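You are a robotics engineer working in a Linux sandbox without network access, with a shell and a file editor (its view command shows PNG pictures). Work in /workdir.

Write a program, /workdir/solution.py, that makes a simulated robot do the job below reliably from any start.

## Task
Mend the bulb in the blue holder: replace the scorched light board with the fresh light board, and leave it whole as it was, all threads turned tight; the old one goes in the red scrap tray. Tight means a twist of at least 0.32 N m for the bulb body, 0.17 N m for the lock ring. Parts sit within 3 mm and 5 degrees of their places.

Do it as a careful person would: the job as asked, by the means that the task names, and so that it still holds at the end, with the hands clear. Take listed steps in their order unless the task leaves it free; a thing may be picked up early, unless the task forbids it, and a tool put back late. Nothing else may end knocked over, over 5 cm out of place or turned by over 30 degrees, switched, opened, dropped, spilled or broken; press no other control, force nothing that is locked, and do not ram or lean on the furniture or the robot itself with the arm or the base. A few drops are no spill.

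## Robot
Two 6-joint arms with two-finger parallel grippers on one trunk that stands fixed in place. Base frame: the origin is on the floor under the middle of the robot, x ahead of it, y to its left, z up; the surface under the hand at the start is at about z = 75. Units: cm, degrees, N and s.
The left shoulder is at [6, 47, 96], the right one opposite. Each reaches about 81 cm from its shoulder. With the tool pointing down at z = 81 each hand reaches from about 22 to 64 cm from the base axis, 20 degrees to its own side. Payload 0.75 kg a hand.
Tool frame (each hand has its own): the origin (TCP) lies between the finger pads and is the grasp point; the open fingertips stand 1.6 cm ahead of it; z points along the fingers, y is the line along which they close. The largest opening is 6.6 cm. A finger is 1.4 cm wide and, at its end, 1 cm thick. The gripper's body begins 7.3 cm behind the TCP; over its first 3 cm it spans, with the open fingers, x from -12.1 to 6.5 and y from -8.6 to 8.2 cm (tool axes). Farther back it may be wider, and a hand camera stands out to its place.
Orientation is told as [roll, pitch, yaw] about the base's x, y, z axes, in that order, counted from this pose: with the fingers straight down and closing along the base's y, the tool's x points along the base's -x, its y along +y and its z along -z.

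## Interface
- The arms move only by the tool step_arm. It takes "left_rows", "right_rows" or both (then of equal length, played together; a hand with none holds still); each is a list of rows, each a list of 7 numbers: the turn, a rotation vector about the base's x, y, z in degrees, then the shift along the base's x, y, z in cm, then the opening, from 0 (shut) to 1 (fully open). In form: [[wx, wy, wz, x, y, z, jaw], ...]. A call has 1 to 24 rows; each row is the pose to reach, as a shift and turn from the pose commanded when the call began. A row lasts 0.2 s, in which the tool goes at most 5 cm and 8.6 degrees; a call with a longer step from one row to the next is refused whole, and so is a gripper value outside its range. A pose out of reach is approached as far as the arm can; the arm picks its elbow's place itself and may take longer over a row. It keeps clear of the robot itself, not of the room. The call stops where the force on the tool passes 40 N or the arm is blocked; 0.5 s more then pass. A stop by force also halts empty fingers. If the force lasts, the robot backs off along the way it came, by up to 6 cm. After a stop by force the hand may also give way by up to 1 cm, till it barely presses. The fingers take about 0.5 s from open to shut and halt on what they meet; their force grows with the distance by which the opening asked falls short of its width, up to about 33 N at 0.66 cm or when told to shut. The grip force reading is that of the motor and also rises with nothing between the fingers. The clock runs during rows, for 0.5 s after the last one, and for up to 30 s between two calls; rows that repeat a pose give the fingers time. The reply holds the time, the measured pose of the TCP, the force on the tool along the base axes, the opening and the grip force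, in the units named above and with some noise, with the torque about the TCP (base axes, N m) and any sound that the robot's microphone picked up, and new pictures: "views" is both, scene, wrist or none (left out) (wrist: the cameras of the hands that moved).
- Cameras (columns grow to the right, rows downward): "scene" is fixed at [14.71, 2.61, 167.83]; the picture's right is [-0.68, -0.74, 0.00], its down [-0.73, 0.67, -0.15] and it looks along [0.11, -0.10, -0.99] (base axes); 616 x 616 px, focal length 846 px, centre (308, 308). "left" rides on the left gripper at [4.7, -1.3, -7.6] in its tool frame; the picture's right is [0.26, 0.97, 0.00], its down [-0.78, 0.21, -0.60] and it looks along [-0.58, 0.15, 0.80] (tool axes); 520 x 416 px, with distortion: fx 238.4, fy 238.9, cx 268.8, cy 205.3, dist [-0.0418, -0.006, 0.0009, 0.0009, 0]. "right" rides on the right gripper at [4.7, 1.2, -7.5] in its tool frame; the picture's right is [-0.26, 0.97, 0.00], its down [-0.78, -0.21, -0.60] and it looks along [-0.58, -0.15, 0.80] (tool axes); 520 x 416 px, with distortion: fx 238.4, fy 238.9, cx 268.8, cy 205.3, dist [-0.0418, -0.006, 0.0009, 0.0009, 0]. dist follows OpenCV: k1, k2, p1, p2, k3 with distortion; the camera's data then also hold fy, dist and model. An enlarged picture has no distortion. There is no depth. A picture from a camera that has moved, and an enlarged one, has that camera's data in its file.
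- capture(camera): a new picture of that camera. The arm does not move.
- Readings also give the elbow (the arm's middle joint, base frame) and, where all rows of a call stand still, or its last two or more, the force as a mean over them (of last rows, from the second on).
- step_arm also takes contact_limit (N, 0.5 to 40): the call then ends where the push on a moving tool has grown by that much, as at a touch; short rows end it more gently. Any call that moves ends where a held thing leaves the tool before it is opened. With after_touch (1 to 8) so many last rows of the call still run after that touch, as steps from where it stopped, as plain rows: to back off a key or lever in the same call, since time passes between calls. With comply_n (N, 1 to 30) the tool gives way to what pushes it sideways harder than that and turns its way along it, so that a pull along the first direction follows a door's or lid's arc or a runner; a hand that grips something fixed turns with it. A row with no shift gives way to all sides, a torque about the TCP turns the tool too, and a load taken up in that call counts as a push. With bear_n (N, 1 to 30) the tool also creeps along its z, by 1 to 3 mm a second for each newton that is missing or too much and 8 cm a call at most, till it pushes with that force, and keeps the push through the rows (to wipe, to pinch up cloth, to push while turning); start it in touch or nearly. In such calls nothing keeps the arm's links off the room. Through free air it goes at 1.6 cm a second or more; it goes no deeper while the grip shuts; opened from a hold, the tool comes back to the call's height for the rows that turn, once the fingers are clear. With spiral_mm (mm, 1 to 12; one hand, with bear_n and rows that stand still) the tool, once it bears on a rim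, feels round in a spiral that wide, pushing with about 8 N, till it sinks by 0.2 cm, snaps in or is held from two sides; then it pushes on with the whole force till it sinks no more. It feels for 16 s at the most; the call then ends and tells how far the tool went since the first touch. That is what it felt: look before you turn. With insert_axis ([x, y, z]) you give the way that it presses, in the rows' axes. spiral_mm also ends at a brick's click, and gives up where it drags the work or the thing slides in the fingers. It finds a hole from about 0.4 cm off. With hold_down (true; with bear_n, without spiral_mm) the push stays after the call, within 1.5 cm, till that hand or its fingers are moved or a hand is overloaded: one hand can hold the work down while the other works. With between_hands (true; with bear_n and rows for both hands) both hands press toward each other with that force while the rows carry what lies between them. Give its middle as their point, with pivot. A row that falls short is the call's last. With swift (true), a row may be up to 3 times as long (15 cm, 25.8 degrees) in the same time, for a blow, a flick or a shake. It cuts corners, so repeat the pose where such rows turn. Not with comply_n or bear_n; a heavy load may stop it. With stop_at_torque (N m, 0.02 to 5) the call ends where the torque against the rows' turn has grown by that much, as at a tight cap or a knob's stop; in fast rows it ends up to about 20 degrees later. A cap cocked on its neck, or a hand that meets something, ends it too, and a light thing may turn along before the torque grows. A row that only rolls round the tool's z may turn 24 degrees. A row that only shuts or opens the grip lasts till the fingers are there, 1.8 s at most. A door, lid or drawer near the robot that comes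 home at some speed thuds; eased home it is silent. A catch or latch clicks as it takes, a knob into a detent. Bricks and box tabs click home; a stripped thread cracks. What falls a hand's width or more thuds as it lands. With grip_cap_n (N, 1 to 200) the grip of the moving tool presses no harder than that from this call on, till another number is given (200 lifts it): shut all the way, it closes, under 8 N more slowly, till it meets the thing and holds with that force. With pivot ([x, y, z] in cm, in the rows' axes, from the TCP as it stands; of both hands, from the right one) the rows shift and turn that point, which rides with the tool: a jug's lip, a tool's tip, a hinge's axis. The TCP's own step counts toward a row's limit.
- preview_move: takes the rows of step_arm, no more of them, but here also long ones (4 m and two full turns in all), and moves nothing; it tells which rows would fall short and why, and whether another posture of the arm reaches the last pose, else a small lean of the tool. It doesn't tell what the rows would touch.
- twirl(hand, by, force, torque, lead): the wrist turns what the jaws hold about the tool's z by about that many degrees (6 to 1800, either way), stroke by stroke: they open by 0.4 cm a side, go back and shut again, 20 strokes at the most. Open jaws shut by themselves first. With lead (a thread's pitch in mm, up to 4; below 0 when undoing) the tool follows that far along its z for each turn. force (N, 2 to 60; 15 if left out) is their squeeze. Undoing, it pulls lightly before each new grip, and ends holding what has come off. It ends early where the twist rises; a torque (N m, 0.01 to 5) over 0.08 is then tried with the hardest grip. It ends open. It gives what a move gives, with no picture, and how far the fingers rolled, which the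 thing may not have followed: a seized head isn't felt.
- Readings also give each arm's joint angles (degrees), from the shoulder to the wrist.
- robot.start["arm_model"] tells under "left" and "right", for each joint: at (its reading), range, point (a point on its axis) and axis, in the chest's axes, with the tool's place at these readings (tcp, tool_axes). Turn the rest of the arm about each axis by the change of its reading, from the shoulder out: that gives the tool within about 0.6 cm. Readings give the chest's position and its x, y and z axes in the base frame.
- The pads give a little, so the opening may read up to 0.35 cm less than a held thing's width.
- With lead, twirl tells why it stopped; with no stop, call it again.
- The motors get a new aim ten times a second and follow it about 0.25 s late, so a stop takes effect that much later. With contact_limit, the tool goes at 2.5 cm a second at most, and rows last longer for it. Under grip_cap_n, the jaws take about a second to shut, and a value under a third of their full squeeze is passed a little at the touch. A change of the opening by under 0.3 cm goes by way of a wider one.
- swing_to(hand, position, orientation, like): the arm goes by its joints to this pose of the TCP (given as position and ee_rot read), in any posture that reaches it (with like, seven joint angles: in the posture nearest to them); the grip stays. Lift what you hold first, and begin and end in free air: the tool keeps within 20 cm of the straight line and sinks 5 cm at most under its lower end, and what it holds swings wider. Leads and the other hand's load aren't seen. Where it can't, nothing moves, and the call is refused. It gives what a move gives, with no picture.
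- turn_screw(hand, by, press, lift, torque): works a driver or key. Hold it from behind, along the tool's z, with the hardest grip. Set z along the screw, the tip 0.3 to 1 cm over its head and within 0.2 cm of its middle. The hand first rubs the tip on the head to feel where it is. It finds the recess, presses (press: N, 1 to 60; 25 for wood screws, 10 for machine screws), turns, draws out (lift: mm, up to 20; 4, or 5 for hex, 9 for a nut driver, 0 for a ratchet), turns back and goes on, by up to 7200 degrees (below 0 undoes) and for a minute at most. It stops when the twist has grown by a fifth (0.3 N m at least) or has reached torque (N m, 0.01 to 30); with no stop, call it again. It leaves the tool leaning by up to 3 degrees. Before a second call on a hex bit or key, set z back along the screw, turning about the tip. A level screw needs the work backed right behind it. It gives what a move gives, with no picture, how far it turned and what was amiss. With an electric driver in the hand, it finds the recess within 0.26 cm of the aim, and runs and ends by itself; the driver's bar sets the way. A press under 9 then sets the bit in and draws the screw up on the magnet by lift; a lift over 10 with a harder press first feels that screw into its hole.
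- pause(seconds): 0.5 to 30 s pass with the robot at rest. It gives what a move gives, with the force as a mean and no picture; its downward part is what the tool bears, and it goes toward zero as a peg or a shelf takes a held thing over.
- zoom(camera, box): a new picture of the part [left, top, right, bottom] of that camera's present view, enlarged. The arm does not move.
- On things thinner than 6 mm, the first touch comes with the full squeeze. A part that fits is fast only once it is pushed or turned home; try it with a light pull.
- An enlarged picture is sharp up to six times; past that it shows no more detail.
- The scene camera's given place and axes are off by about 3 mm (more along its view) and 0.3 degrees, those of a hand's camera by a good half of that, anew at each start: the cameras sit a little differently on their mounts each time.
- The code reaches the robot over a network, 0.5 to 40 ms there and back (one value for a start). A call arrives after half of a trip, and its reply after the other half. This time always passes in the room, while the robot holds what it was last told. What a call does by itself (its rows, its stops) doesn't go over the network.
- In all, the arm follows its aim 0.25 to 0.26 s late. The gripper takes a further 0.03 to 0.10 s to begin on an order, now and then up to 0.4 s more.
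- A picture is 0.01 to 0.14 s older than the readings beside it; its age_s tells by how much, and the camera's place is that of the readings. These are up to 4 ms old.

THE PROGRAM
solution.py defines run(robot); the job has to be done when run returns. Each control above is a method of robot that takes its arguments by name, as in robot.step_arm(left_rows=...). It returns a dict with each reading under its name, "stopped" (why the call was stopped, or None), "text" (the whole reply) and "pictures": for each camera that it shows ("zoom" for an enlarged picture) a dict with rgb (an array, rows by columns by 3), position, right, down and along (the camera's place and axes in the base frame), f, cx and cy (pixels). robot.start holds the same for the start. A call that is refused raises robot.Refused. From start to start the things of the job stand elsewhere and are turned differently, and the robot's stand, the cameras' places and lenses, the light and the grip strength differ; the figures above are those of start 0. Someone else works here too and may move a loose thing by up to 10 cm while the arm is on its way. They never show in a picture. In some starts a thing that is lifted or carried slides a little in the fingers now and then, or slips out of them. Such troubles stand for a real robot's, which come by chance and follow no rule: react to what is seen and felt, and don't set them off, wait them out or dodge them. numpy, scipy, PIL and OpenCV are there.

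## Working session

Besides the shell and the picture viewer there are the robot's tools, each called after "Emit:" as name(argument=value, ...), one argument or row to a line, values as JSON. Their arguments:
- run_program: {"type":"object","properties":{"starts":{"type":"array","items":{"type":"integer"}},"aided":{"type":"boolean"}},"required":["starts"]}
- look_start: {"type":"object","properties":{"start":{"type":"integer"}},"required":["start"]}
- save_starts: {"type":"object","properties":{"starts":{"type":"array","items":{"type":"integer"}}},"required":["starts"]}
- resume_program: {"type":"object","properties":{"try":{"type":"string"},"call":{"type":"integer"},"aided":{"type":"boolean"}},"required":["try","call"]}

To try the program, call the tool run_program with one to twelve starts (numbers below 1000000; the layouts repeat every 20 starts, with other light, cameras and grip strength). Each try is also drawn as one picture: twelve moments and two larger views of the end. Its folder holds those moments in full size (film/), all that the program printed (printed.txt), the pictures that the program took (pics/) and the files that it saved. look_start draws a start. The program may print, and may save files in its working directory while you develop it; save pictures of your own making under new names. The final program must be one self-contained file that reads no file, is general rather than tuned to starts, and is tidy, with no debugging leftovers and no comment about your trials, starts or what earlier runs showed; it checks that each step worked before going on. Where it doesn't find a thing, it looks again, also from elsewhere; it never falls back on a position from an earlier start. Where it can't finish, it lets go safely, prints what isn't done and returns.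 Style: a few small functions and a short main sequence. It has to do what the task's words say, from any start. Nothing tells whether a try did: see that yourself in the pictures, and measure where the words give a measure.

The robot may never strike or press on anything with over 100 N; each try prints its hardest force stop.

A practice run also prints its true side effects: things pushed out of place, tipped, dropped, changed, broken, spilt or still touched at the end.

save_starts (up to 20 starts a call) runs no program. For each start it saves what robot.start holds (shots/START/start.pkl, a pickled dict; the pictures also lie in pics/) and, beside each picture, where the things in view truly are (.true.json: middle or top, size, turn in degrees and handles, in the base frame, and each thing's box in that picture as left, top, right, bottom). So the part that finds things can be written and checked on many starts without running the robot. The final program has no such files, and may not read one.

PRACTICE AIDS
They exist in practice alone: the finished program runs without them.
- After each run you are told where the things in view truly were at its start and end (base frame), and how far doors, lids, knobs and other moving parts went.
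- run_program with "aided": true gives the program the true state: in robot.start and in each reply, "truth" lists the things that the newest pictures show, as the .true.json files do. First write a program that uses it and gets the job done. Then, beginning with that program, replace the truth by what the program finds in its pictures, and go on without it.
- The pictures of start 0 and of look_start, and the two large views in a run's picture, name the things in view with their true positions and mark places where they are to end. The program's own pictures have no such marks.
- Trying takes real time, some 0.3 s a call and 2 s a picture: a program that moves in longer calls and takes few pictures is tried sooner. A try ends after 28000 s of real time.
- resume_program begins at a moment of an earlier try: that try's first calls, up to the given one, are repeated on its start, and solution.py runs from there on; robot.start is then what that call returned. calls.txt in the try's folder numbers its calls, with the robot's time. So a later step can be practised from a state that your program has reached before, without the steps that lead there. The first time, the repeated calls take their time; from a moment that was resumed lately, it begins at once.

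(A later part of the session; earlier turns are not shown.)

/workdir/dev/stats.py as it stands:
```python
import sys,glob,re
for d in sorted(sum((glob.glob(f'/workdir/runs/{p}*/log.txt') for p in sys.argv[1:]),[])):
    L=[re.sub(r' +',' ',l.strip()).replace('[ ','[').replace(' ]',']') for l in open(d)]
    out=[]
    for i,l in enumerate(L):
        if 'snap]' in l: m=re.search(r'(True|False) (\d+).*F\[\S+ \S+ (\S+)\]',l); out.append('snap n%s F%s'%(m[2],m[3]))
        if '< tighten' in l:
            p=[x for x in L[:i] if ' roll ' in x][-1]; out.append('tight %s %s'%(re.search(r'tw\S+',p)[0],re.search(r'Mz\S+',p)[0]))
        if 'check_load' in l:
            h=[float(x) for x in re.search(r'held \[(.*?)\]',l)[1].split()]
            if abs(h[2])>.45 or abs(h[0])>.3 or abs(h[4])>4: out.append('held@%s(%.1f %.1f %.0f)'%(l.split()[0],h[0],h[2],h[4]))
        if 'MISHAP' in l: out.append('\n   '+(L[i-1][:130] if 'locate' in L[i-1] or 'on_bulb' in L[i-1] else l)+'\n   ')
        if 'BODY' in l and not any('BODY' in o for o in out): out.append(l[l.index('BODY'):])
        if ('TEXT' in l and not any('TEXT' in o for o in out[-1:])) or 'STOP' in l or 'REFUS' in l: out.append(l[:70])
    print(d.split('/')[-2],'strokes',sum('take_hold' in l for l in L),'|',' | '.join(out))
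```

View /workdir/pics/show.png

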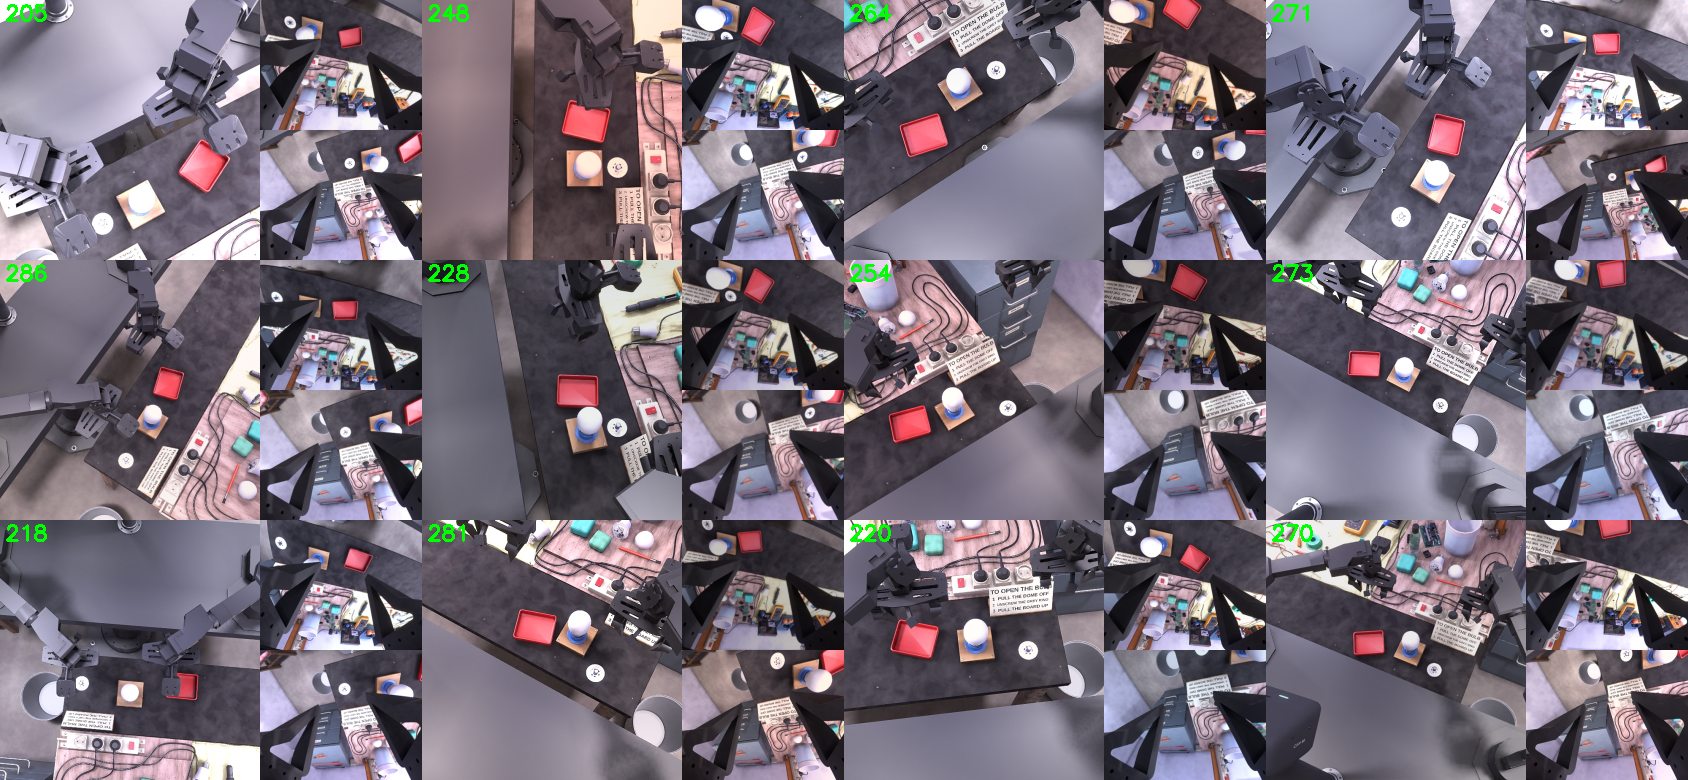

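Emit:
run_program(
  starts=[205,248,264,271,286,228,254,273,218,281,220,270],
  aided=true,
)

```text
start 205: the program ran to its end; ended at 408 s after 410 calls; force stops 0; side effects: none; picture: runs/041_start205/film.png
truly, at the start (base frame, cm): bulb body middle [36.0, -4.5, 80.8], turned -90.0 degrees; fresh light board middle [35.7, -14.9, 76.1], turned 31.0 degrees; milky dome middle [36.0, -4.5, 86.6], turned -90.0 degrees; red scrap tray top [35.1, 14.6, 75.4], turned -64.0 degrees; red scrap tray middle [35.1, 14.6, 76.1], turned -64.0 degrees; spring stand iron plug middle [53.7, -14.0, 80.1], turned 90.0 degrees; short stand iron plug middle [53.7, -8.0, 80.1], turned 90.0 degrees; iron strip switch middle [53.6, -2.5, 78.1], turned to -12.0 degrees (shut -12.0, open 12.0)
truly, at the end (base frame, cm): bulb body middle [36.0, -4.5, 80.8], turned -90.0 degrees; fresh light board middle [36.0, -4.5, 85.0], turned 136.0 degrees; milky dome middle [36.0, -4.5, 86.6], turned 10.0 degrees; scorched light board middle [35.2, 14.4, 76.5], turned -111.0 degrees; red scrap tray top [35.1, 14.5, 75.4], turned -64.0 degrees; red scrap tray middle [35.1, 14.5, 76.1], turned -64.0 degrees; red test probe middle [59.4, 54.6, 75.5], turned 97.0 degrees
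truly, parts that move: iron strip switch turns from -12 (shut) to 12 (open) degrees: -12 at the start, -12 to -12 on the way, -12 at the end

start 248: the program ran to its end; ended at 390 s after 416 calls; force stops 0; side effects: none; picture: runs/041_start248/film.png
truly, at the start (base frame, cm): bulb body middle [36.0, -9.5, 80.8], turned -90.0 degrees; fresh light board middle [44.6, -9.2, 76.1], turned 28.0 degrees; milky dome middle [36.0, -9.5, 86.6], turned -90.0 degrees; red scrap tray top [36.6, 2.6, 75.4], turned -14.0 degrees; red scrap tray middle [36.6, 2.6, 76.1], turned -14.0 degrees; iron strip switch middle [53.6, -7.5, 78.1], turned to -12.0 degrees (shut -12.0, open 12.0); spring stand iron plug middle [53.7, -19.0, 80.1], turned 90.0 degrees; short stand iron plug middle [53.7, -13.0, 80.1], turned 90.0 degrees; empty bulb housing middle [60.0, 17.8, 76.9], turned 71.0 degrees; worn green sponge middle [66.8, -1.2, 78.0]; teal sponge middle [69.7, 6.4, 78.3]; spring stand iron cord middle [67.1, -9.8, 78.0]; bottle cap middle [76.6, 5.8, 91.3], turned -90.0 degrees; short stand iron cord middle [68.1, -11.3, 77.1]; desoldering pump middle [65.6, 27.5, 76.3], turned -173.0 degrees; spare led board middle [72.0, -5.1, 79.3], turned -93.0 degrees
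truly, at the end (base frame, cm): bulb body middle [36.0, -9.5, 80.8], turned -90.0 degrees; fresh light board middle [36.0, -9.5, 85.0], turned 34.0 degrees; milky dome middle [36.0, -9.5, 86.6], turned -91.0 degrees; scorched light board middle [36.9, 2.7, 76.5], turned -54.0 degrees; red scrap tray top [36.7, 2.8, 75.4], turned -14.0 degrees; spring stand iron plug middle [53.7, -19.0, 80.1], turned 90.0 degrees; red test probe middle [59.4, 49.6, 75.5], turned 97.0 degrees; short stand iron plug middle [53.7, -13.0, 80.1], turned 90.0 degrees
truly, parts that move: iron strip switch turns from -12 (shut) to 12 (open) degrees: -12 at the start, -12 to -12 on the way, -12 at the end

start 264: the program ran to its end; ended at 389 s after 398 calls; force stops 0; side effects: none; picture: runs/041_start264/film.png
truly, at the start (base frame, cm): bulb body middle [36.0, 0.5, 80.8], turned -90.0 degrees; fresh light board middle [35.4, -10.9, 76.1], turned -175.0 degrees; milky dome middle [36.0, 0.5, 86.6], turned -90.0 degrees; red scrap tray top [30.6, 15.4, 75.4], turned -105.0 degrees; red scrap tray middle [30.6, 15.4, 76.1], turned -105.0 degrees; iron strip switch middle [53.6, 2.5, 78.1], turned to -12.0 degrees (shut -12.0, open 12.0); spring stand iron plug middle [53.7, -9.0, 80.1], turned 90.0 degrees; empty bulb housing middle [60.1, 27.8, 76.9], turned 71.0 degrees; short stand iron plug middle [53.7, -3.0, 80.1], turned 90.0 degrees; worn green sponge middle [66.8, 8.8, 78.0]; teal sponge middle [69.7, 16.4, 78.3]; desoldering pump middle [65.6, 37.5, 76.3], turned -173.0 degrees; bottle cap middle [76.6, 15.8, 91.3], turned -90.0 degrees; spring stand iron cord middle [67.1, 0.2, 78.0]; alcohol bottle middle [76.6, 15.8, 84.0], turned -90.0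 degrees
truly, at the end (base frame, cm): bulb body middle [36.0, 0.5, 80.8], turned -90.0 degrees; fresh light board middle [36.0, 0.5, 85.0], turned -29.0 degrees; milky dome middle [36.0, 0.5, 86.6], turned -90.0 degrees; scorched light board middle [30.6, 15.4, 76.5], turned -54.0 degrees; red scrap tray top [30.6, 15.4, 75.4], turned -105.0 degrees; red scrap tray middle [30.6, 15.4, 76.1], turned -105.0 degrees; empty bulb housing middle [60.1, 27.8, 76.9], turned 71.0 degrees; red probe lead middle [55.5, 61.2, 75.3]
truly, parts that move: iron strip switch turns from -12 (shut) to 12 (open) degrees: -12 at the start, -12 to -12 on the way, -12 at the end

start 271: the program ran to its end; ended at 401 s after 406 calls; force stops 0; side effects: none; picture: runs/041_start271/film.png
truly, at the start (base frame, cm): bulb body middle [46.0, -9.5, 80.8], turned -90.0 degrees; fresh light board middle [43.7, -22.1, 76.1], turned -108.0 degrees; milky dome middle [46.0, -9.5, 86.6], turned -90.0 degrees; red scrap tray top [42.7, 4.0, 75.4], turned -73.0 degrees; red scrap tray middle [42.7, 4.0, 76.1], turned -73.0 degrees; iron strip switch middle [63.6, -7.5, 78.1], turned to -12.0 degrees (shut -12.0, open 12.0); short stand iron plug middle [63.7, -13.0, 80.1], turned 90.0 degrees; spring stand iron plug middle [63.7, -19.0, 80.1], turned 90.0 degrees; empty bulb housing middle [70.1, 17.8, 76.9], turned 71.0 degrees
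truly, at the end (base frame, cm): bulb body middle [46.0, -9.5, 80.8], turned -90.0 degrees; fresh light board middle [46.0, -9.5, 85.0], turned -98.0 degrees; milky dome middle [46.0, -9.5, 86.6], turned -91.0 degrees; scorched light board middle [42.8, 4.4, 76.5], turned -69.0 degrees; red scrap tray top [43.0, 4.4, 75.4], turned -73.0 degrees; tweezers middle [62.9, 42.2, 75.5], turned 76.0 degrees; tweezer leaf middle [63.2, 40.9, 75.4], turned to -0.0 degrees (shut 0.0, open 4.0)
truly, parts that move: iron strip switch turns from -12 (shut) to 12 (open) degrees: -12 at the start, -12 to -12 on the way, -12 at the end; tweezer leaf turns from 0 (shut) to 4 (open) degrees: -0 at the start, -0 to -0 on the way, -0 at the end

start 286: the program ran to its end; ended at 511 s after 530 calls; force stops 0; side effects: none; picture: runs/041_start286/film.png
truly, at the start (base frame, cm): bulb body middle [46.0, -4.5, 80.8], turned -90.0 degrees; fresh light board middle [45.5, -20.4, 76.1], turned -33.0 degrees; milky dome middle [46.0, -4.5, 86.6], turned -90.0 degrees; red scrap tray top [43.9, 11.6, 75.4], turned -75.0 degrees; red scrap tray middle [43.9, 11.6, 76.1], turned -75.0 degrees; spring stand iron plug middle [63.7, -14.0, 80.1], turned 90.0 degrees; short stand iron plug middle [63.7, -8.0, 80.1], turned 90.0 degrees; iron strip switch middle [63.6, -2.5, 78.1], turned to -12.0 degrees (shut -12.0, open 12.0)
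truly, at the end (base frame, cm): bulb body middle [46.0, -4.5, 80.8], turned -90.0 degrees; fresh light board middle [46.0, -4.5, 85.0], turned -20.0 degrees; milky dome middle [46.0, -4.5, 86.6], turned -93.0 degrees; scorched light board middle [44.1, 11.4, 76.5], turned 14.0 degrees; red scrap tray top [44.0, 11.5, 75.4], turned -75.0 degrees; red scrap tray middle [44.0, 11.5, 76.1], turned -75.0 degrees; tweezers middle [62.9, 47.2, 75.5], turned 76.0 degrees; tweezer leaf middle [63.1, 45.9, 75.4], turned to -0.0 degrees (shut 0.0, open 4.0)
truly, parts that move: iron strip switch turns from -12 (shut) to 12 (open) degrees: -12 at the start, -12 to -12 on the way, -12 at the end; tweezer leaf turns from 0 (shut) to 4 (open) degrees: -0 at the start, -0 to -0 on the way, -0 at the end
467 the dome doesn't sit right

start 228: the program ran to its end; ended at 415 s after 423 calls; force stops 0; side effects: none; picture: runs/041_start228/film.png
truly, at the start (base frame, cm): bulb body middle [36.0, -9.5, 80.8], turned -90.0 degrees; fresh light board middle [44.6, -9.2, 76.1], turned 28.0 degrees; milky dome middle [36.0, -9.5, 86.6], turned -90.0 degrees; red scrap tray top [36.6, 2.6, 75.4], turned -14.0 degrees; red scrap tray middle [36.6, 2.6, 76.1], turned -14.0 degrees; iron strip switch middle [53.6, -7.5, 78.1], turned to -12.0 degrees (shut -12.0, open 12.0); short stand iron plug middle [53.7, -13.0, 80.1], turned 90.0 degrees; spring stand iron plug middle [53.7, -19.0, 80.1], turned 90.0 degrees; empty bulb housing middle [60.0, 17.8, 76.9], turned 71.0 degrees; worn green sponge middle [66.8, -1.2, 78.0]; teal sponge middle [69.7, 6.4, 78.3]; bottle cap middle [76.6, 5.8, 91.3], turned -90.0 degrees; spring stand iron cord middle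 [67.1, -9.8, 78.0]
truly, at the end (base frame, cm): bulb body middle [36.0, -9.5, 80.8], turned -90.0 degrees; fresh light board middle [36.0, -9.5, 85.0], turned 34.0 degrees; milky dome middle [36.0, -9.5, 86.6], turned 101.0 degrees; scorched light board middle [36.7, 2.7, 76.5], turned -54.0 degrees; red scrap tray top [36.7, 2.7, 75.4], turned -14.0 degrees; tweezers middle [52.9, 42.2, 75.5], turned 76.0 degrees; tweezer leaf middle [53.1, 40.9, 75.4], turned to -0.0 degrees (shut 0.0, open 4.0); red probe lead middle [55.5, 51.2, 75.3]; spring stand iron plug middle [53.7, -19.0, 80.1], turned 90.0 degrees; red test probe middle [59.4, 49.6, 75.5], turned 97.0 degrees; short stand iron plug middle [53.7, -13.0, 80.1], turned 90.0 degrees
truly, parts that move: iron strip switch turns from -12 (shut) to 12 (open) degrees: -12 at the start, -12 to -12 on the way, -12 at the end; tweezer leaf turns from 0 (shut) to 4 (open) degrees: -0 at the start, -0 to -0 on the way, -0 at the end
358 the dome isn't where it was

start 254: the program ran to its end; ended at 396 s after 416 calls; force stops 0; side effects: none; picture: runs/041_start254/film.png
truly, at the start (base frame, cm): bulb body middle [31.0, -9.5, 80.8], turned -90.0 degrees; fresh light board middle [23.7, -24.2, 76.1], turned -1.0 degrees; milky dome middle [31.0, -9.5, 86.6], turned -90.0 degrees; red scrap tray top [34.5, 3.8, 75.4], turned -105.0 degrees; red scrap tray middle [34.5, 3.8, 76.1], turned -105.0 degrees; iron strip switch middle [48.6, -7.5, 78.1], turned to -12.0 degrees (shut -12.0, open 12.0); short stand iron plug middle [48.7, -13.0, 80.1], turned 90.0 degrees; spring stand iron plug middle [48.7, -19.0, 80.1], turned 90.0 degrees; empty bulb housing middle [55.0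, 17.8, 76.9], turned 71.0 degrees; worn green sponge middle [61.8, -1.2, 78.0]; teal sponge middle [64.7, 6.4, 78.3]; spring stand iron cord middle [62.1, -9.8, 78.0]; bottle cap middle [71.6, 5.8, 91.3], turned -90.0 degrees; short stand iron cord middle [63.1, -11.3, 77.1]; spare led board middle [67.0, -5.1, 79.3], turned -93.0 degrees; alcohol bottle middle [71.6, 5.8, 84.0], turned -90.0 degrees
truly, at the end (base frame, cm): bulb body middle [31.0, -9.5, 80.8], turned -90.0 degrees; milky dome middle [31.0, -9.5, 86.6], turned -89.0 degrees; scorched light board middle [34.6, 3.8, 76.5], turned -76.0 degrees; red scrap tray top [34.5, 3.8, 75.4], turned -105.0 degrees; tweezers middle [47.9, 42.2, 75.5], turned 76.0 degrees; tweezer leaf middle [48.1, 40.9, 75.4], turned to -0.0 degrees (shut 0.0, open 4.0); driver chip middle [48.3, 53.0, 75.1], turned -50.0 degrees; red probe lead middle [50.5, 51.2, 75.3]; spring stand iron plug middle [48.7, -19.0, 80.1], turned 90.0 degrees; red test probe middle [54.4, 49.6, 75.5], turned 97.0 degrees; short stand iron plug middle [48.7, -13.0, 80.1], turned 90.0 degrees; black probe lead middle [54.6, 61.9, 75.4]; desoldering pump middle [60.6, 27.5, 76.3], turned -173.0 degrees; red probe plug middle [54.5, 62.4, 75.4], turned -98.0 degrees; empty bulb housing middle [55.0, 17.8, 76.9], turned 71.0 degrees; red tester clip middle [53.4, 65.2, 75.5], turned -98.0 degrees
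truly, parts that move: iron strip switch turns from -12 (shut) to 12 (open) degrees: -12 at the start, -12 to -12 on the way, -12 at the end; tweezer leaf turns from 0 (shut) to 4 (open) degrees: -0 at the start, -0 to -0 on the way, -0 at the end

start 273: the program ran to its end; ended at 399 s after 414 calls; force stops 0; side effects: none; picture: runs/041_start273/film.png
truly, at the start (base frame, cm): bulb body middle [31.0, -4.5, 80.8], turned -90.0 degrees; fresh light board middle [27.7, -20.7, 76.1], turned -152.0 degrees; milky dome middle [31.0, -4.5, 86.6], turned -90.0 degrees; red scrap tray top [28.1, 9.7, 75.4], turned -65.0 degrees; spring stand iron plug middle [48.7, -14.0, 80.1], turned 90.0 degrees; red scrap tray middle [28.1, 9.7, 76.1], turned -65.0 degrees; short stand iron plug middle [48.7, -8.0, 80.1], turned 90.0 degrees; iron strip switch middle [48.6, -2.5, 78.1], turned to -12.0 degrees (shut -12.0, open 12.0); empty bulb housing middle [55.0, 22.8, 76.9], turned 71.0 degrees; spring stand iron cord middle [62.1, -4.8, 78.0]; flux brush middle [64.1, -8.9, 77.0], turned -85.0 degrees; worn green sponge middle [61.8, 3.8, 78.0]; short stand iron cord middle [63.1, -6.3, 77.1]; bottle cap middle [71.6, 10.8, 91.3], turned -90.0 degrees; teal sponge middle [64.7, 11.4, 78.3]; spare bulb diffuser middle [69.5, -8.0, 78.3], turned -90.0 degrees
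truly, at the end (base frame, cm): bulb body middle [31.0, -4.5, 80.8], turned -90.0 degrees; fresh light board middle [31.0, -4.5, 85.0], turned -113.0 degrees; milky dome middle [31.0, -4.5, 86.6], turned -130.0 degrees; scorched light board middle [28.3, 10.0, 76.5], turned -89.0 degrees; red scrap tray top [28.1, 9.6, 75.4], turned -65.0 degrees; tweezers middle [47.9, 47.2, 75.5], turned 76.0 degrees; tweezer leaf middle [48.1, 45.9, 75.4], turned to -0.0 degrees (shut 0.0, open 4.0); driver chip middle [48.3, 58.0, 75.1], turned -50.0 degrees; red probe lead middle [50.5, 56.2, 75.3]; red scrap tray middle [28.1, 9.6, 76.1], turned -65.0 degrees; spring stand iron plug middle [48.7, -14.0, 80.1], turned 90.0 degrees; red test probe middle [54.4, 54.6, 75.5], turned 97.0 degrees; empty bulb housing middle [55.0, 22.8, 76.9], turned 71.0 degrees; desoldering pump middle [60.6, 32.5, 76.3], turned -173.0 degrees; thread seal tape spool middle [61.1, 52.0, 76.3], turned -90.0 degrees
truly, parts that move: iron strip switch turns from -12 (shut) to 12 (open) degrees: -12 at the start, -12 to -12 on the way, -12 at the end; tweezer leaf turns from 0 (shut) to 4 (open) degrees: -0 at the start, -0 to -0 on the way, -0 at the end
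247 the lock ring isn't where it was

start 218: the program ran to its end; ended at 454 s after 457 calls; force stops 0; side effects: none; picture: runs/041_start218/film.png
truly, at the start (base frame, cm): bulb body middle [41.0, 5.5, 80.8], turned -90.0 degrees; fresh light board middle [38.6, -12.3, 76.1], turned -172.0 degrees; milky dome middle [41.0, 5.5, 86.6], turned -90.0 degrees; red scrap tray top [36.6, 23.7, 75.4], turned -90.0 degrees; red scrap tray middle [36.6, 23.7, 76.1], turned -90.0 degrees; spring stand iron plug middle [58.7, -4.0, 80.1], turned 90.0 degrees; short stand iron plug middle [58.7, 2.0, 80.1], turned 90.0 degrees; iron strip switch middle [58.6, 7.5, 78.1], turned to -12.0 degrees (shut -12.0, open 12.0)
truly, at the end (base frame, cm): bulb body middle [41.0, 5.5, 80.8], turned -90.0 degrees; fresh light board middle [41.0, 5.5, 85.0], turned 16.0 degrees; milky dome middle [41.0, 5.5, 86.6], turned -89.0 degrees; scorched light board middle [36.6, 23.5, 76.5], turned -117.0 degrees; red scrap tray top [36.7, 23.7, 75.4], turned -90.0 degrees; red scrap tray middle [36.7, 23.7, 76.1], turned -90.0 degrees
truly, parts that move: iron strip switch turns from -12 (shut) to 12 (open) degrees: -12 at the start, -12 to -12 on the way, -12 at the end
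258 the fresh board isn't where it was

start 281: the program ran to its end; ended at 415 s after 423 calls; force stops 0; side effects: none; picture: runs/041_start281/film.png
truly, at the start (base frame, cm): bulb body middle [36.0, 0.5, 80.8], turned -90.0 degrees; fresh light board middle [29.1, -9.0, 76.1], turned 176.0 degrees; milky dome middle [36.0, 0.5, 86.6], turned -90.0 degrees; red scrap tray top [32.4, 12.2, 75.4], turned -72.0 degrees; spring stand iron plug middle [53.7, -9.0, 80.1], turned 90.0 degrees; short stand iron plug middle [53.7, -3.0, 80.1], turned 90.0 degrees; iron strip switch middle [53.6, 2.5, 78.1], turned to -12.0 degrees (shut -12.0, open 12.0); red scrap tray middle [32.4, 12.2, 76.1], turned -72.0 degrees; spring stand iron cord middle [67.1, 0.2, 78.0]; short stand iron cord middle [68.1, -1.3, 77.1]; flux brush middle [69.1, -3.9, 77.0], turned -85.0 degrees
truly, at the end (base frame, cm): bulb body middle [36.0, 0.5, 80.8], turned -90.0 degrees; fresh light board middle [36.0, 0.5, 85.0], turned -36.0 degrees; milky dome middle [36.0, 0.5, 86.6], turned -88.0 degrees; scorched light board middle [32.6, 12.4, 76.5], turned -89.0 degrees; red scrap tray top [32.2, 12.0, 75.4], turned -73.0 degrees; tweezers middle [52.9, 52.2, 75.5], turned 76.0 degrees; tweezer leaf middle [53.2, 50.9, 75.4], turned to -0.0 degrees (shut 0.0, open 4.0); red scrap tray middle [32.2, 12.0, 76.1], turned -73.0 degrees; empty bulb housing middle [60.1, 27.8, 76.9], turned 71.0 degrees
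truly, parts that move: iron strip switch turns from -12 (shut) to 12 (open) degrees: -12 at the start, -12 to -12 on the way, -12 at the end; tweezer leaf turns from 0 (shut) to 4 (open) degrees: -0 at the start, -0 to -0 on the way, -0 at the end
109 the lock ring isn't in the fingers

start 220: the program ran to its end; ended at 426 s after 427 calls; force stops 0; side effects: none; picture: runs/041_start220/film.png
truly, at the start (base frame, cm): bulb body middle [36.0, -4.5, 80.8], turned -90.0 degrees; fresh light board middle [33.1, -18.3, 76.1], turned 46.0 degrees; milky dome middle [36.0, -4.5, 86.6], turned -90.0 degrees; red scrap tray top [39.3, 11.3, 75.4], turned -108.0 degrees; spring stand iron plug middle [53.7, -14.0, 80.1], turned 90.0 degrees; red scrap tray middle [39.3, 11.3, 76.1], turned -108.0 degrees; short stand iron plug middle [53.7, -8.0, 80.1], turned 90.0 degrees; iron strip switch middle [53.6, -2.5, 78.1], turned to -12.0 degrees (shut -12.0, open 12.0); empty bulb housing middle [60.1, 22.8, 76.9], turned 71.0 degrees; spring stand iron cord middle [67.1, -4.8, 78.0]; worn green sponge middle [66.8, 3.8, 78.0]; flux brush middle [69.1, -8.9, 77.0], turned -85.0 degrees; short stand iron cord middle [68.1, -6.3, 77.1]; teal sponge middle [69.7, 11.4, 78.3]; bottle cap middle [76.6, 10.8, 91.3], turned -90.0 degrees
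truly, at the end (base frame, cm): bulb body middle [36.0, -4.5, 80.8], turned -90.0 degrees; fresh light board middle [36.0, -4.5, 85.0], turned 102.0 degrees; milky dome middle [36.0, -4.5, 86.6], turned -99.0 degrees; scorched light board middle [39.2, 10.9, 76.5], turned -78.0 degrees; red scrap tray top [39.3, 11.3, 75.4], turned -108.0 degrees; red probe lead middle [55.5, 56.2, 75.3]; red scrap tray middle [39.3, 11.3, 76.1], turned -108.0 degrees; spring stand iron plug middle [53.7, -14.0, 80.1], turned 90.0 degrees
truly, parts that move: iron strip switch turns from -12 (shut) to 12 (open) degrees: -12 at the start, -12 to -12 on the way, -12 at the end

start 270: the program ran to its end; ended at 376 s after 395 calls; force stops 0; side effects: none; picture: runs/041_start270/film.png
truly, at the start (base frame, cm): bulb body middle [31.0, -4.5, 80.8], turned -90.0 degrees; fresh light board middle [28.2, -15.2, 76.1], turned 87.0 degrees; milky dome middle [31.0, -4.5, 86.6], turned -90.0 degrees; red scrap tray top [27.9, 10.5, 75.4], turned -63.0 degrees; red scrap tray middle [27.9, 10.5, 76.1], turned -63.0 degrees; spring stand iron plug middle [48.7, -14.0, 80.1], turned 90.0 degrees; iron strip switch middle [48.6, -2.5, 78.1], turned to -12.0 degrees (shut -12.0, open 12.0); short stand iron plug middle [48.7, -8.0, 80.1], turned 90.0 degrees; empty bulb housing middle [55.1, 22.8, 76.9], turned 71.0 degrees; worn green sponge middle [61.8, 3.8, 78.0]; bottle cap middle [71.6, 10.8, 91.3], turned -90.0 degrees; teal sponge middle [64.7, 11.4, 78.3]; spring stand iron cord middle [62.1, -4.8, 78.0]; short stand iron cord middle [63.1, -6.3, 77.1]; spare led board middle [67.0, -0.1, 79.3], turned -93.0 degrees; alcohol bottle middle [71.6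, 10.8, 84.0], turned -90.0 degrees
truly, at the end (base frame, cm): bulb body middle [31.0, -4.5, 80.8], turned -90.0 degrees; milky dome middle [31.0, -4.5, 86.6], turned -90.0 degrees; scorched light board middle [27.9, 10.7, 76.5], turned -99.0 degrees; red scrap tray top [27.9, 10.5, 75.4], turned -63.0 degrees; tweezers middle [47.9, 47.2, 75.5], turned 76.0 degrees; tweezer leaf middle [48.2, 45.9, 75.4], turned to -0.0 degrees (shut 0.0, open 4.0); driver chip middle [48.3, 58.0, 75.1], turned -50.0 degrees; red probe lead middle [50.5, 56.2, 75.3]; red test probe middle [54.4, 54.6, 75.5], turned 97.0 degrees; spring stand iron plug middle [48.7, -14.0, 80.1], turned 90.0 degrees; red scrap tray middle [27.9, 10.5, 76.1], turned -63.0 degrees; empty bulb housing middle [55.1, 22.8, 76.9], turned 71.0 degrees; desoldering pump middle [60.6, 32.5, 76.3], turned -173.0 degrees; bridge rectifier middle [61.2, 46.0, 75.2], turned -98.0 degrees; thread seal tape spool middle [61.1, 52.0, 76.3], turned -90.0 degrees; amber screwdriver middle [61.4, 59.3, 75.7], turned -151.0 degrees
truly, parts that move: iron strip switch turns from -12 (shut) to 12 (open) degrees: -12 at the start, -12 to -12 on the way, -12 at the end; tweezer leaf turns from 0 (shut) to 4 (open) degrees: -0 at the start, -0 to -0 on the way, -0 at the end
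```

```bash
cd /workdir; python3 dev/stats.py 041; cat dev/log.sh; W=210 sh dev/log.sh 041_start286 425 530; W=210 sh dev/log.sh 041_start281 95 135
```

```text
041_start205 strokes 8 | snap n4 F3.8 | tight tw101 Mz0.69 | snap n5 F14.3
041_start218 strokes 8 | 
   258 271 < locate fresh board = None [32.6 -1.1 75.02] t0.3 [0.02 0.02] TRUE [32.6 -6.1 75.02] t0 y-8.0 (0)
    | snap n4 F3.6 | tight tw104 Mz0.73 | snap n5 F12.1
041_start220 strokes 8 | held@210(0.2 0.1 5) | snap n3 F6.6 | tight tw129 Mz0.69 | snap n5 F15.1
041_start228 strokes 8 | snap n4 F7.2 | tight tw107 Mz0.63 | 
   358 355 < locate dome = None [29.66 -19.32 75.06] t0.0 [0.05] TRUE [29.9 -26.7 75.] t0 y130.0 (0)
    | snap n5 F10.7
041_start248 strokes 8 | snap n4 F5.3 | tight tw109 Mz0.66 | snap n6 F14.
041_start254 strokes 8 | snap n4 F4.7 | tight tw129 Mz0.78 | snap n4 F10.9
041_start264 strokes 8 | snap n4 F4.6 | tight tw136 Mz0.69 | snap n5 F15.
041_start270 strokes 8 | snap n3 F2.1 | tight tw99 Mz0.70 | snap n5 F15.8
041_start271 strokes 8 | snap n4 F9.6 | tight tw107 Mz0.63 | snap n4 F12.
041_start273 strokes 8 | snap n5 F5.2 | 
   247 244 < locate lock ring = None [35.56 -23.66 75.18] t1.9 [0.21 0.08] TRUE [29.2 -23.1 75.] t0 y69.0 (0)
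    | tight tw106 Mz0.62 | snap n5 F14.2
041_start281 strokes 9 | 108 105 STOP stopped in row 6 (right hand): the held thing left the to | 
   109 106 MISHAP the lock ring isn't in the fingers
    | snap n4 F6.7 | tight tw104 Mz0.65 | snap n5 F11.9
041_start286 strokes 9 | snap n3 F8.2 | tight tw116 Mz0.65 | 413 407 TEXT right hand out of reach, approached as far as the arm can | snap n3 F10.1 | 
   467 458 < on_bulb dome = [46.03 -5.08 84.6] t2.6 fit [0. -0.09 0.15 -1.03 2.35 -0.] [0.8] TRUE [46. -4.5 84.6] t0 y-92.0 (0)
    | snap n4 F15.7
# usage: log.sh run [from-call] [to-call]
grep -v '^\s*$' $(ls runs/$1/log.txt runs/$1/printed.txt 2>/dev/null | head -1) | awk -v a=${2:-0} -v b=${3:-99999} '($1+0>=a && $1+0<=b) || $1 !~ /^[0-9]+$/' | sed -E 's/ +/ /g; s/\[ /[/g; s/ \]/]/g; s/= None //; s/ \(0\)$//' | cut -c1-${W:-230}
427 426 < locate dome = [39.35 -13.54 75.18] t1.7 [0.72] TRUE [39.3 -13. 75.] t0 y49.0
436 432 lower [[39.35 -13.54 77.03] t0.0 10] True 8 8.80:2 8.35:2 7.95:2 7.49:2 7.37:3 7.15:2 7.03:1 | tool [39.39 -13.53 77.03] t0.3 tw144 F[2.2 2.8 1.4] Mz0.01 w6.60 
442 440 < check_load right held [-0.13 0. 0.02 -0.01 1.58 0.] [0.77, 0.79, 0.63] -> [45.84 -4.96 87.77] t0.5 TRUE [45.7 -4.4 87.6] t3 y-91.0
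443 440 < realign right [-0.01 -0.15 0.05] [0.98 0.98]
445 441 < check_load right held [-0.12 0.01 0.02 -0.42 1.99 -0.01] [0.77, 0.63, 0.23] -> [46.12 -4.97 86.57] t0.7 TRUE [46.1 -4.6 86.4] t2 y-91.0
446 441 < realign right [0. 0.08 0.17] [1. 0.98]
458 451 settle 0.07 (-18 -5 -37|0.5) (-18 -3 -32|0.8) (30 -26 -34|0.4) (24 -28 -26|0.3) (23 -29 -25|0.3) (22 -28 -24|0.3) (26 -25 -20|0.8) (26 -22 -17|1.2) (26 -17 -14|1.9) (23 -17 -11|2.4) (24 -16 1|3.3) (0 13
461 453 HEARD snap
461 453 lower [[45.9 -5.12 85.82] t2.0 18 snap] False 3 6.58:5 6.48:8 6.30:10 | tool [45.94 -5.13 86.3] t2.1 tw2 F[4.1 9.7 10.1] Mz0.04 w5.81 TRUE [46. -4.5 84.5] t1 y-92.0
464 457 HEARD pop
466 458 < realign right [-0.03 0.02 0.03] [1. 0.98]
467 458 < on_bulb dome = [46.03 -5.08 84.6] t2.6 fit [0. -0.09 0.15 -1.03 2.35 -0.] [0.8] TRUE [46. -4.5 84.6] t0 y-92.0
467 458 MISHAP the dome doesn't sit right
467 458 > recover 
467 458 > press_in dome
467 458 > take_off right dome
471 461 < realign right [0.05 -0.03 0.11] [1. 0.98]
478 467 lower [[46.03 -4.99 86.35] t0.0 10] True 7 7.50:2 7.28:2 6.95:3 6.75:1 6.51:0 6.50:2 6.19:2 | tool [46.02 -4.98 86.19] t0.9 tw3 F[4. 4.6 1.7] Mz-0.02 w6.60 
479 468 < take_hold right tool [46.05 -5.02 86.16] t1.1 tw2 F[3.6 3.1 4.7] Mz0.02 w5.78 TRUE [46. -4.5 84.6] t0 y-93.0
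486 473 pull [25] True 7 6.17:-0 6.27:-2 6.58:-1 6.66:-2 6.68:-2 6.72:-2 6.87:-4 | tool [45.92 -5.09 86.87] t0.9 tw2 F[-6.8 -7. -3.7] Mz0.02 w5.78 TRUE [45.9 -4.6 85.3] t1 y-93.0
491 477 < check_load right held [0.03 0.01 -0.4 -0.31 2.53 -0.] [0.75, 0.49, 0.28] -> [46.26 -5.01 88.1] t0.4 TRUE [46.2 -4.5 88.] t2 y-93.0
492 477 < realign right [-0.01 -0.04 0.11] [1. 0.98]
494 479 < check_load right held [0.04 0.01 -0.4 -0.26 2.52 -0.] [0.78, 0.42, 0.37] -> [45.93 -4.99 86.35] t0.3 TRUE [45.9 -4.5 86.2] t2 y-93.0
495 479 < realign right [-0. 0.04 0.08] [1. 0.98]
502 484 HEARD snap
502 484 lower [[46.02 -5.01 85.4] t2.5 18 snap] False 4 6.17:5 6.12:9 6.12:10 5.98:16 | tool [46.08 -4.98 85.98] t2.5 tw2 F[1.2 2. 15.7] Mz0.03 w5.80 TRUE [46. -4.5 84.5] t0 y-93.0
504 486 open moved [-0.04 -0.08 -0.25 -0.22 0.21 -0.01]
507 488 < realign right [-0.05 -0.04 -0.03] [1. 0.98]
508 488 < on_bulb dome = [46.04 -5.03 84.48] t2.2 fit [0.01 -0.05 0.03 -1.13 1.88 -0.] [0.92] TRUE [46. -4.5 84.5] t0 y-93.0
508 488 > scrap 
508 488 > search scrap tray
512 493 < locate scrap tray = [44.09 10.86 74.92] t2.8 [0.86] TRUE [44. 11.5 75.] t0 y-75.0
512 493 < search = [44.09 10.86 74.92] t2.8 
512 493 > search scorched board
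515 493 < locate scorched board [56.31 -24.39 75.07] t0.9 [0.36 0.21] TRUE [44.1 11.4 75.42] t0 y14.0 (-1)
516 493 < locate scorched board [56.4 -11.54 74.98] t0.3 [0.29 0.19] TRUE [44.1 11.4 75.42] t0 y14.0 (-2)
517 493 < locate scorched board = [44.06 11.04 74.85] t0.6 [1. 1.] TRUE [44.1 11.4 75.42] t0 y14.0
518 493 < locate scorched board [44.52 -0.92 75.04] t0.1 [0. 0.17] TRUE [44.1 11.4 75.42] t0 y14.0 (-1)
519 493 < locate scorched board [63.5 2.78 75.08] t0.8 [0. 0.17] TRUE [44.1 11.4 75.42] t0 y14.0 (-2)
520 493 < locate scorched board [63.62 -11.46 75.04] t0.3 [0.14 0.31] TRUE [44.1 11.4 75.42] t0 y14.0 (-3)
521 493 < locate scorched board [56.3 -15.67 75.03] t1.2 [0.37 0.22] TRUE [44.1 11.4 75.42] t0 y14.0 (-4)
522 493 < locate scorched board [62.68 -2.47 75.12] t0.2 [0.16 0.35] TRUE [44.1 11.4 75.42] t0 y14.0 (-5)
524 499 < realign right [0.09 0.13 0.02] [1. 0.97]
525 499 < on_bulb scorched board fit [-0.44 -0.14 0.4 0.6 0.18 -0.] [0.02 0.14] TRUE [44.1 11.4 75.42] t0 y14.0 (-8)
529 507 < locate scorched board = [44.17 10.97 75.54] t0.6 [0.89 1.] TRUE [44.1 11.4 75.42] t0 y14.0
529 507 < search = [44.17 10.97 75.54] t0.6 
530 511 END
 98 95 < realign right [-0.07 -0.04 -0.01] [1. 0.98]
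104 100 lower [[36.34 0.59 86.5] t0.0 10] True 6 7.54:-0 7.36:3 7.08:1 6.81:3 6.69:2 6.58:2 | tool [36.41 0.6 86.58] t1.0 tw-160 F[-0.4 -0.3 1.7] Mz-0.02 w6.61 
105 101 < take_hold right tool [36.43 0.59 86.56] t1.1 tw-160 F[1.2 0.9 5.] Mz-0.01 w5.03 TRUE [36. 0.5 84.2] t0 y-90.0
106 102 pull [4] False 1 6.69:-18 | tool [36.36 0.59 86.69] t1.2 tw-160 F[-5.2 -8.9 -17.7] Mz0.03 w5.05 TRUE [36. 0.5 84.2] t0 y-90.0
108 105 HEARD pop
108 105 STOP stopped in row 6 (right hand): the held thing left the tool; the commanded pose is now the meas
109 106 MISHAP the lock ring isn't in the fingers
109 106 > recover 
110 108 > search lock ring
116 114 < locate lock ring [36.9 -10.48 75.1] t0.3 [0. 0.36] TRUE [36. 0.5 84.2] t0 y-33.0 (-1)
117 114 < locate lock ring [28.86 -9.01 74.84] t0.2 [0. 0.56] TRUE [36. 0.5 84.2] t0 y-33.0 (-2)
118 114 < locate lock ring = [40.36 2.13 74.96] t0.9 [0.64 0.65] TRUE [36. 0.5 84.2] t0 y-33.0
119 114 < locate lock ring [36.52 0.7 74.88] t1.0 [0.71 0.48] TRUE [36. 0.5 84.2] t0 y-33.0
120 114 < locate lock ring [45.32 -6.54 74.89] t1.0 [0.43 0.11] TRUE [36. 0.5 84.2] t0 y-33.0 (-1)
121 114 < locate lock ring [53.64 8.66 75.04] t0.1 [0.2 0.38] TRUE [36. 0.5 84.2] t0 y-33.0 (-2)
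122 114 < locate lock ring [46.72 -19.18 74.94] t0.3 [0.14 0.39] TRUE [36. 0.5 84.2] t0 y-33.0 (-3)
123 114 < locate lock ring [54.87 1.43 74.84] t0.3 [0.18 0.44] TRUE [36. 0.5 84.2] t0 y-33.0 (-4)
125 120 < realign right [0.07 0.04 -0.01] [1. 0.99]
126 120 < on_bulb lock ring = [36.28 0.56 84.19] t1.2 fit [-0.06 -0.03 -0.01 -1.15 0.3 -0.] [0.94 0.86] TRUE [36. 0.5 84.2] t0 y-33.0
126 120 < search = [36.28 0.56 84.19] t1.2 
126 120 > take_off right lock ring
130 125 < realign right [-0.05 -0.02 -0.01] [1. 1.]
135 128 lower [[36.34 0.59 86.5] t0.0 10] True 5 8.06:3 7.52:2 6.96:2 6.77:3 6.44:2 | tool [36.28 0.47 86.44] t0.5 tw-161 F[1.4 2.8 2.2] Mz0.02 w6.58 
```

```bash
cd /workdir && grep -E "^(10[3-9]|110) " runs/041_start281/trace.txt | cut -c1-250; grep -E "^(44[4-9]|45[0-9]|46[0-4]) " runs/041_start286/trace.txt | sed -E 's/ +/ /g' | cut -c1-220; for f in runs/03[2-5]*/log.txt runs/041*/log.txt; do grep -c "HEARD pop" $f; done | sort | uniq -c;  W=200 sh dev/log.sh 041_start281 60 200 | grep -E "HEARD|pull|roll"; python3 dev/show.py 041_start286 517 529
```

```text
103 r shift 1 step [ 0.    0.   -0.14 -0.   -0.   -0.  ] tool [36.34  0.55 86.69] q [ 57.34  49.3   49.1    1.22  82.1  160.51] lag [ 0.28  1.06  1.    1.26 -1.    0.4 ] F [-2.  -3.1  1.9] w 6.61
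104 r shift 1 step [ 0.    0.   -0.14 -0.   -0.   -0.  ] tool [36.41  0.6  86.58] q [ 57.32  49.41  49.11   1.2   81.79 160.5 ] lag [ 0.3   0.81  1.39  1.08 -2.    0.39] F [-0.4 -0.3  1.7] w 6.61
105 r grip 2 step [0. 0. 0. 0. 0. 0.] tool [36.43  0.59 86.56] q [ 57.28  49.43  49.11   1.28  81.79 160.37] lag [ 0.45  1.2   1.79  1.22 -1.56  0.43] F [1.2 0.9 5. ] w 5.03
106 r shift 1 step [ 0.28  0.43  2.78  2.16 -1.39  0.01] tool [36.36  0.59 86.69] q [ 57.34  49.37  48.98   1.24  82.08 160.21] lag [ 0.45 -1.2  -1.    1.22  1.    0.43] F [ -5.2  -8.9 -17.7] w 5.05
107 r roll 5 step [ 0.    0.    0.   -0.21 -1.09 19.97] tool [36.41  0.53 86.91] q [ 57.28  49.38  48.54   1.22  82.64 142.18] lag [-0.01 -1.2  -1.17  1.5   0.91 -1.  ] F [  1.3   3.7 -11.1] w 5.03
109 r open 2 step [0. 0. 0. 0. 0. 0.] tool [36.66  0.67 87.49] q [57.17 49.21 47.73  1.13 83.02 87.44] lag [0.   0.39 1.11 0.   0.   0.  ] F [-3.4 -6.7 -1.6] w 6.58
109 r roll 20 step [  0.     0.     0.12  -3.14 -16.31 299.54] tool [36.66  0.67 87.49] q [57.17 49.21 47.73  1.13 83.02 87.44] lag [0.   0.39 1.11 0.   0.   0.  ] F [-3.4 -6.7 -1.6] w 6.58
110 r shift 2 step [ 0.15  0.23  3.72  1.58 -1.02  0.  ] tool [36.75  0.8  89.85] q [57.18 48.45 44.62  1.09 86.39 87.43] lag [ 0.   -0.81 -1.    0.    1.    0.  ] F [ 0.2  1.5 -3.5] w 6.58
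444 r shift 2 step [ 0.42 -0.5 -1.55 -0.93 0.11 -0.09] tool [46.01 -5.11 88.44] q [45.77 54.91 34.9 1.4 90.1 -3.09] lag [-1. 0.34 1. -1. -1. -1. ] F [3.1 3. 1.2] w 5.8
447 r shift 2 step [-0.2 0.4 0.17 0.75 -1.54 -0.42] tool [46.07 -5.07 87.64] q [46.11 54.65 36.92 0.52 87.79 -2.18] lag [ 1. 1. 1. -2. -1. 1.] F [10.4 9.9 5.4] w 5.8
448 r shift 1 step [-0.21 0.04 -0.28 0.22 0.5 0.22] tool [46.07 -5.09 87.59] q [46. 53.99 38.31 0.82 86.63 -2.2 ] lag [ 1. 0.88 1. 1. -1. 1. ] F [12.1 10.9 5.4] w 5.8
449 r shift 1 step [-0.26 0.25 0.14 -0.16 0.09 0.59] tool [45.59 -4.86 87.61] q [46.47 53.97 38.3 0.91 87.11 -2.41] lag [ 1. 0.11 -1. 1. 1. -0.12] F [ 1.7 2.6 -0.2] w 5.8
450 r shift 1 step [ 0.49 -0.58 -1.23 -1.03 0.52 -0.58] tool [45.65 -4.84 87.53] q [46.47 54.28 37.85 0.8 87.35 -2.41] lag [-1. 1.2 -1.19 -1. 1. -0.09] F [-11. -11.3 3.9] w 5.8
451 r shift 1 step [ 0.05 -0.35 -0.58 -0.47 0.41 -0.22] tool [45.66 -4.83 87.52] q [46.47 54.38 37.69 0.8 87.4 -2.41] lag [-2. 1.2 1. -1.28 -1. -0.35] F [-9.5 -7.5 8.5] w 5.8
452 r shift 1 step [ 0.17 -0.22 -0.19 -0.1 0.05 -0.22] tool [45.67 -4.84 87.51] q [46.46 54.38 37.69 0.8 87.4 -2.41] lag [-2. 1.2 2. -1.46 -2. -0.59] F [-6.1 -1.7 10.6] w 5.8
453 r shift 1 step [-0. -0.35 0. -1. 0.01 -0.02] tool [45.63 -4.87 87.47] q [46.62 54.17 38.18 0.32 87.1 -2.57] lag [-2. 1.2 2. -1.63 1. -0.79] F [-5. -3.1 9. ] w 5.8
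454 r shift 1 step [ 0.17 -0.17 0. -0.47 -0.5 -0.03] tool [45.63 -4.9 87.44] q [46.73 54.26 38.06 -0.04 87.29 -2.71] lag [ 1. 1.2 1. -1. 2. 0.26] F [ 5.5 9. 12.5] w 5.8
455 r shift 1 step [ 0.18 -0.15 0. -0.44 -0.53 -0.02] tool [45.63 -4.95 87.41] q [47. 54.28 38.09 -0.9 87.32 -2.51] lag [ 1. 1.2 1.34 -1. 1.14 1.22] F [-7.2 -2.7 7.3] w 5.8
456 r shift 1 step [ 0.29 -0.03 0. -0.09 -0.84 -0.01] tool [45.66 -4.95 87.38] q [47.11 54.27 38.18 -1.3 87.21 -2.54] lag [ 1. 1.2 1.24 -1. -1. 0.46] F [-2.7 4.1 10.5] w 5.8
457 r shift 1 step [ 0.19 -0.14 0. -0.4 -0.54 -0.02] tool [45.65 -4.96 87.26] q [47.42 53.87 39.19 -2.19 86.3 -2.5 ] lag [ 1. 1.2 1.03 -1. -1.05 0.84] F [-1.3 5.6 10.7] w 5.8
458 r shift 1 step [ 0.39 -0.16 0.38 1.81 1.78 -1.38] tool [45.89 -5.25 87.1 ] q [46.3 54.49 38.27 -0. 87.18 -2.53] lag [-1. 1.2 -1. 1. 1. 0.89] F [-8.7 -3.2 1.1] w 5.81
459 r shift 1 step [-0.08 0. -0.8 0.04 0.2 0.01] tool [45.94 -5.19 86.58] q [46.2 54.9 38.47 0.3 86.57 -2.29] lag [-1. 1.2 1. 1. -1. 1.02] F [-0.6 5. 5.4] w 5.81
460 r shift 1 step [-0. -0. -0.25 -0. -0. -0. ] tool [45.98 -5.19 86.48] q [46.17 54.89 38.69 0.3 86.22 -2.3 ] lag [-1. 1.2 2. 1. -1. -0.27] F [0.5 5.8 7.8] w 5.81
461 r shift 1 step [-0. -0. -0.22 -0. -0. -0. ] tool [45.94 -5.13 86.3 ] q [46.17 54.74 39.3 0.5 85.59 -2.21] lag [-0.84 1.2 2. 1.03 -1.4 -0.22] F [ 4.1 9.7 10.1] w 5.81
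462 r open 1 step [0. 0. 0.39 0. 0. 0. ] tool [45.93 -5.13 86.29] q [46.18 54.77 39.28 0.5 85.6 -2.21] lag [-0.84 1.2 1. -0.23 -1. -0.68] F [-0.5 5. 7.7] w 5.83
463 r open 2 step [0. 0. 0. 0. 0. 0.] tool [45.92 -5.13 86.3 ] q [46.14 54.71 39.37 0.62 85.57 -2.28] lag [-0.84 0.12 1. -0.23 -1. -0.68] F [-0.4 0.5 -0.5] w 6.6
464 r shift 4 step [-0.05 -0.05 7.85 2.5 -2.3 -0.04] tool [47.16 -7.06 91.65] q [44.17 52.4 33.59 -0.1 93.6 -2.39] lag [-0.84 -0.62 -1. -0.23 1. -0.68] F [ 0.8 1.1 -2.8] w 6.6
     47 2
      1 3
 72 71 HEARD pop
 72 71 pull [25] True 1 7.05:-3 | tool [36.43 0.73 87.05] t1.1 tw-0 F[0.9 2.7 -2.9] Mz-0.01 w5.77 TRUE [36.1 0.6 85.3] t0 y-90.0
106 102 pull [4] False 1 6.69:-18 | tool [36.36 0.59 86.69] t1.2 tw-160 F[-5.2 -8.9 -17.7] Mz0.03 w5.05 TRUE [36. 0.5 84.2] t0 y-90.0
108 105 HEARD pop
141 134 pull [4] False 1 6.51:-10 | tool [36.34 0.65 86.51] t0.1 tw-160 F[4. 6.9 -10.2] Mz-0.01 w5.12 TRUE [36. 0.5 84.2] t0 y-33.0
143 140 roll -300 tool [36.41 0.62 86.72] t0.3 tw159 F[6.9 10.6 -12.8] Mz-0.05 w5.12 TRUE [36. 0.5 84.3] t0 y-74.0 (0) 
144 141 pull [9] False 1 6.72:-11 | tool [36.41 0.62 86.72] t0.3 tw159 F[10.7 15.8 -11.4] Mz-0.04 w5.12 TRUE [36. 0.5 84.3] t0 y-74.0
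158 155 pull [4] False 1 6.56:-15 | tool [36.3 0.45 86.56] t0.5 tw-161 F[-1.3 -2.6 -14.6] Mz-0.03 w5.04 TRUE [36. 0.5 84.3] t0 y-73.0
160 161 roll -300 tool [36.2 0.51 87.1] t0.6 tw159 F[-1.6 -2.4 -11.2] Mz-0.04 w4.97 TRUE [36. 0.5 84.5] t0 y-111.0 (0) 
161 162 pull [9] False 1 7.11:-12 | tool [36.2 0.52 87.11] t0.6 tw159 F[-2.7 -4. -12.4] Mz-0.04 w4.97 TRUE [36. 0.5 84.5] t0 y-111.0
175 176 pull [4] False 1 6.27:-16 | tool [36.3 0.44 86.27] t0.6 tw-160 F[-4. -5.5 -16.5] Mz0.01 w5.04 TRUE [36. 0.5 84.5] t0 y-110.0
177 182 roll -300 tool [36.56 0.61 87.46] t0.7 tw159 F[7.2 10.8 0.1] Mz0.01 w5.02 TRUE [36.4 0.6 85.6] t1 y-152.0 (0) 
182 186 pull [9] True 5 7.49:-4 7.69:-4 7.90:-2 7.94:-4 8.21:-4 | tool [36.5 0.54 88.21] t0.3 tw159 F[0.6 0.7 -4.4] Mz-0.04 w5.02 TRUE [36.3 0.5 86.4] t1 y-152.0
```

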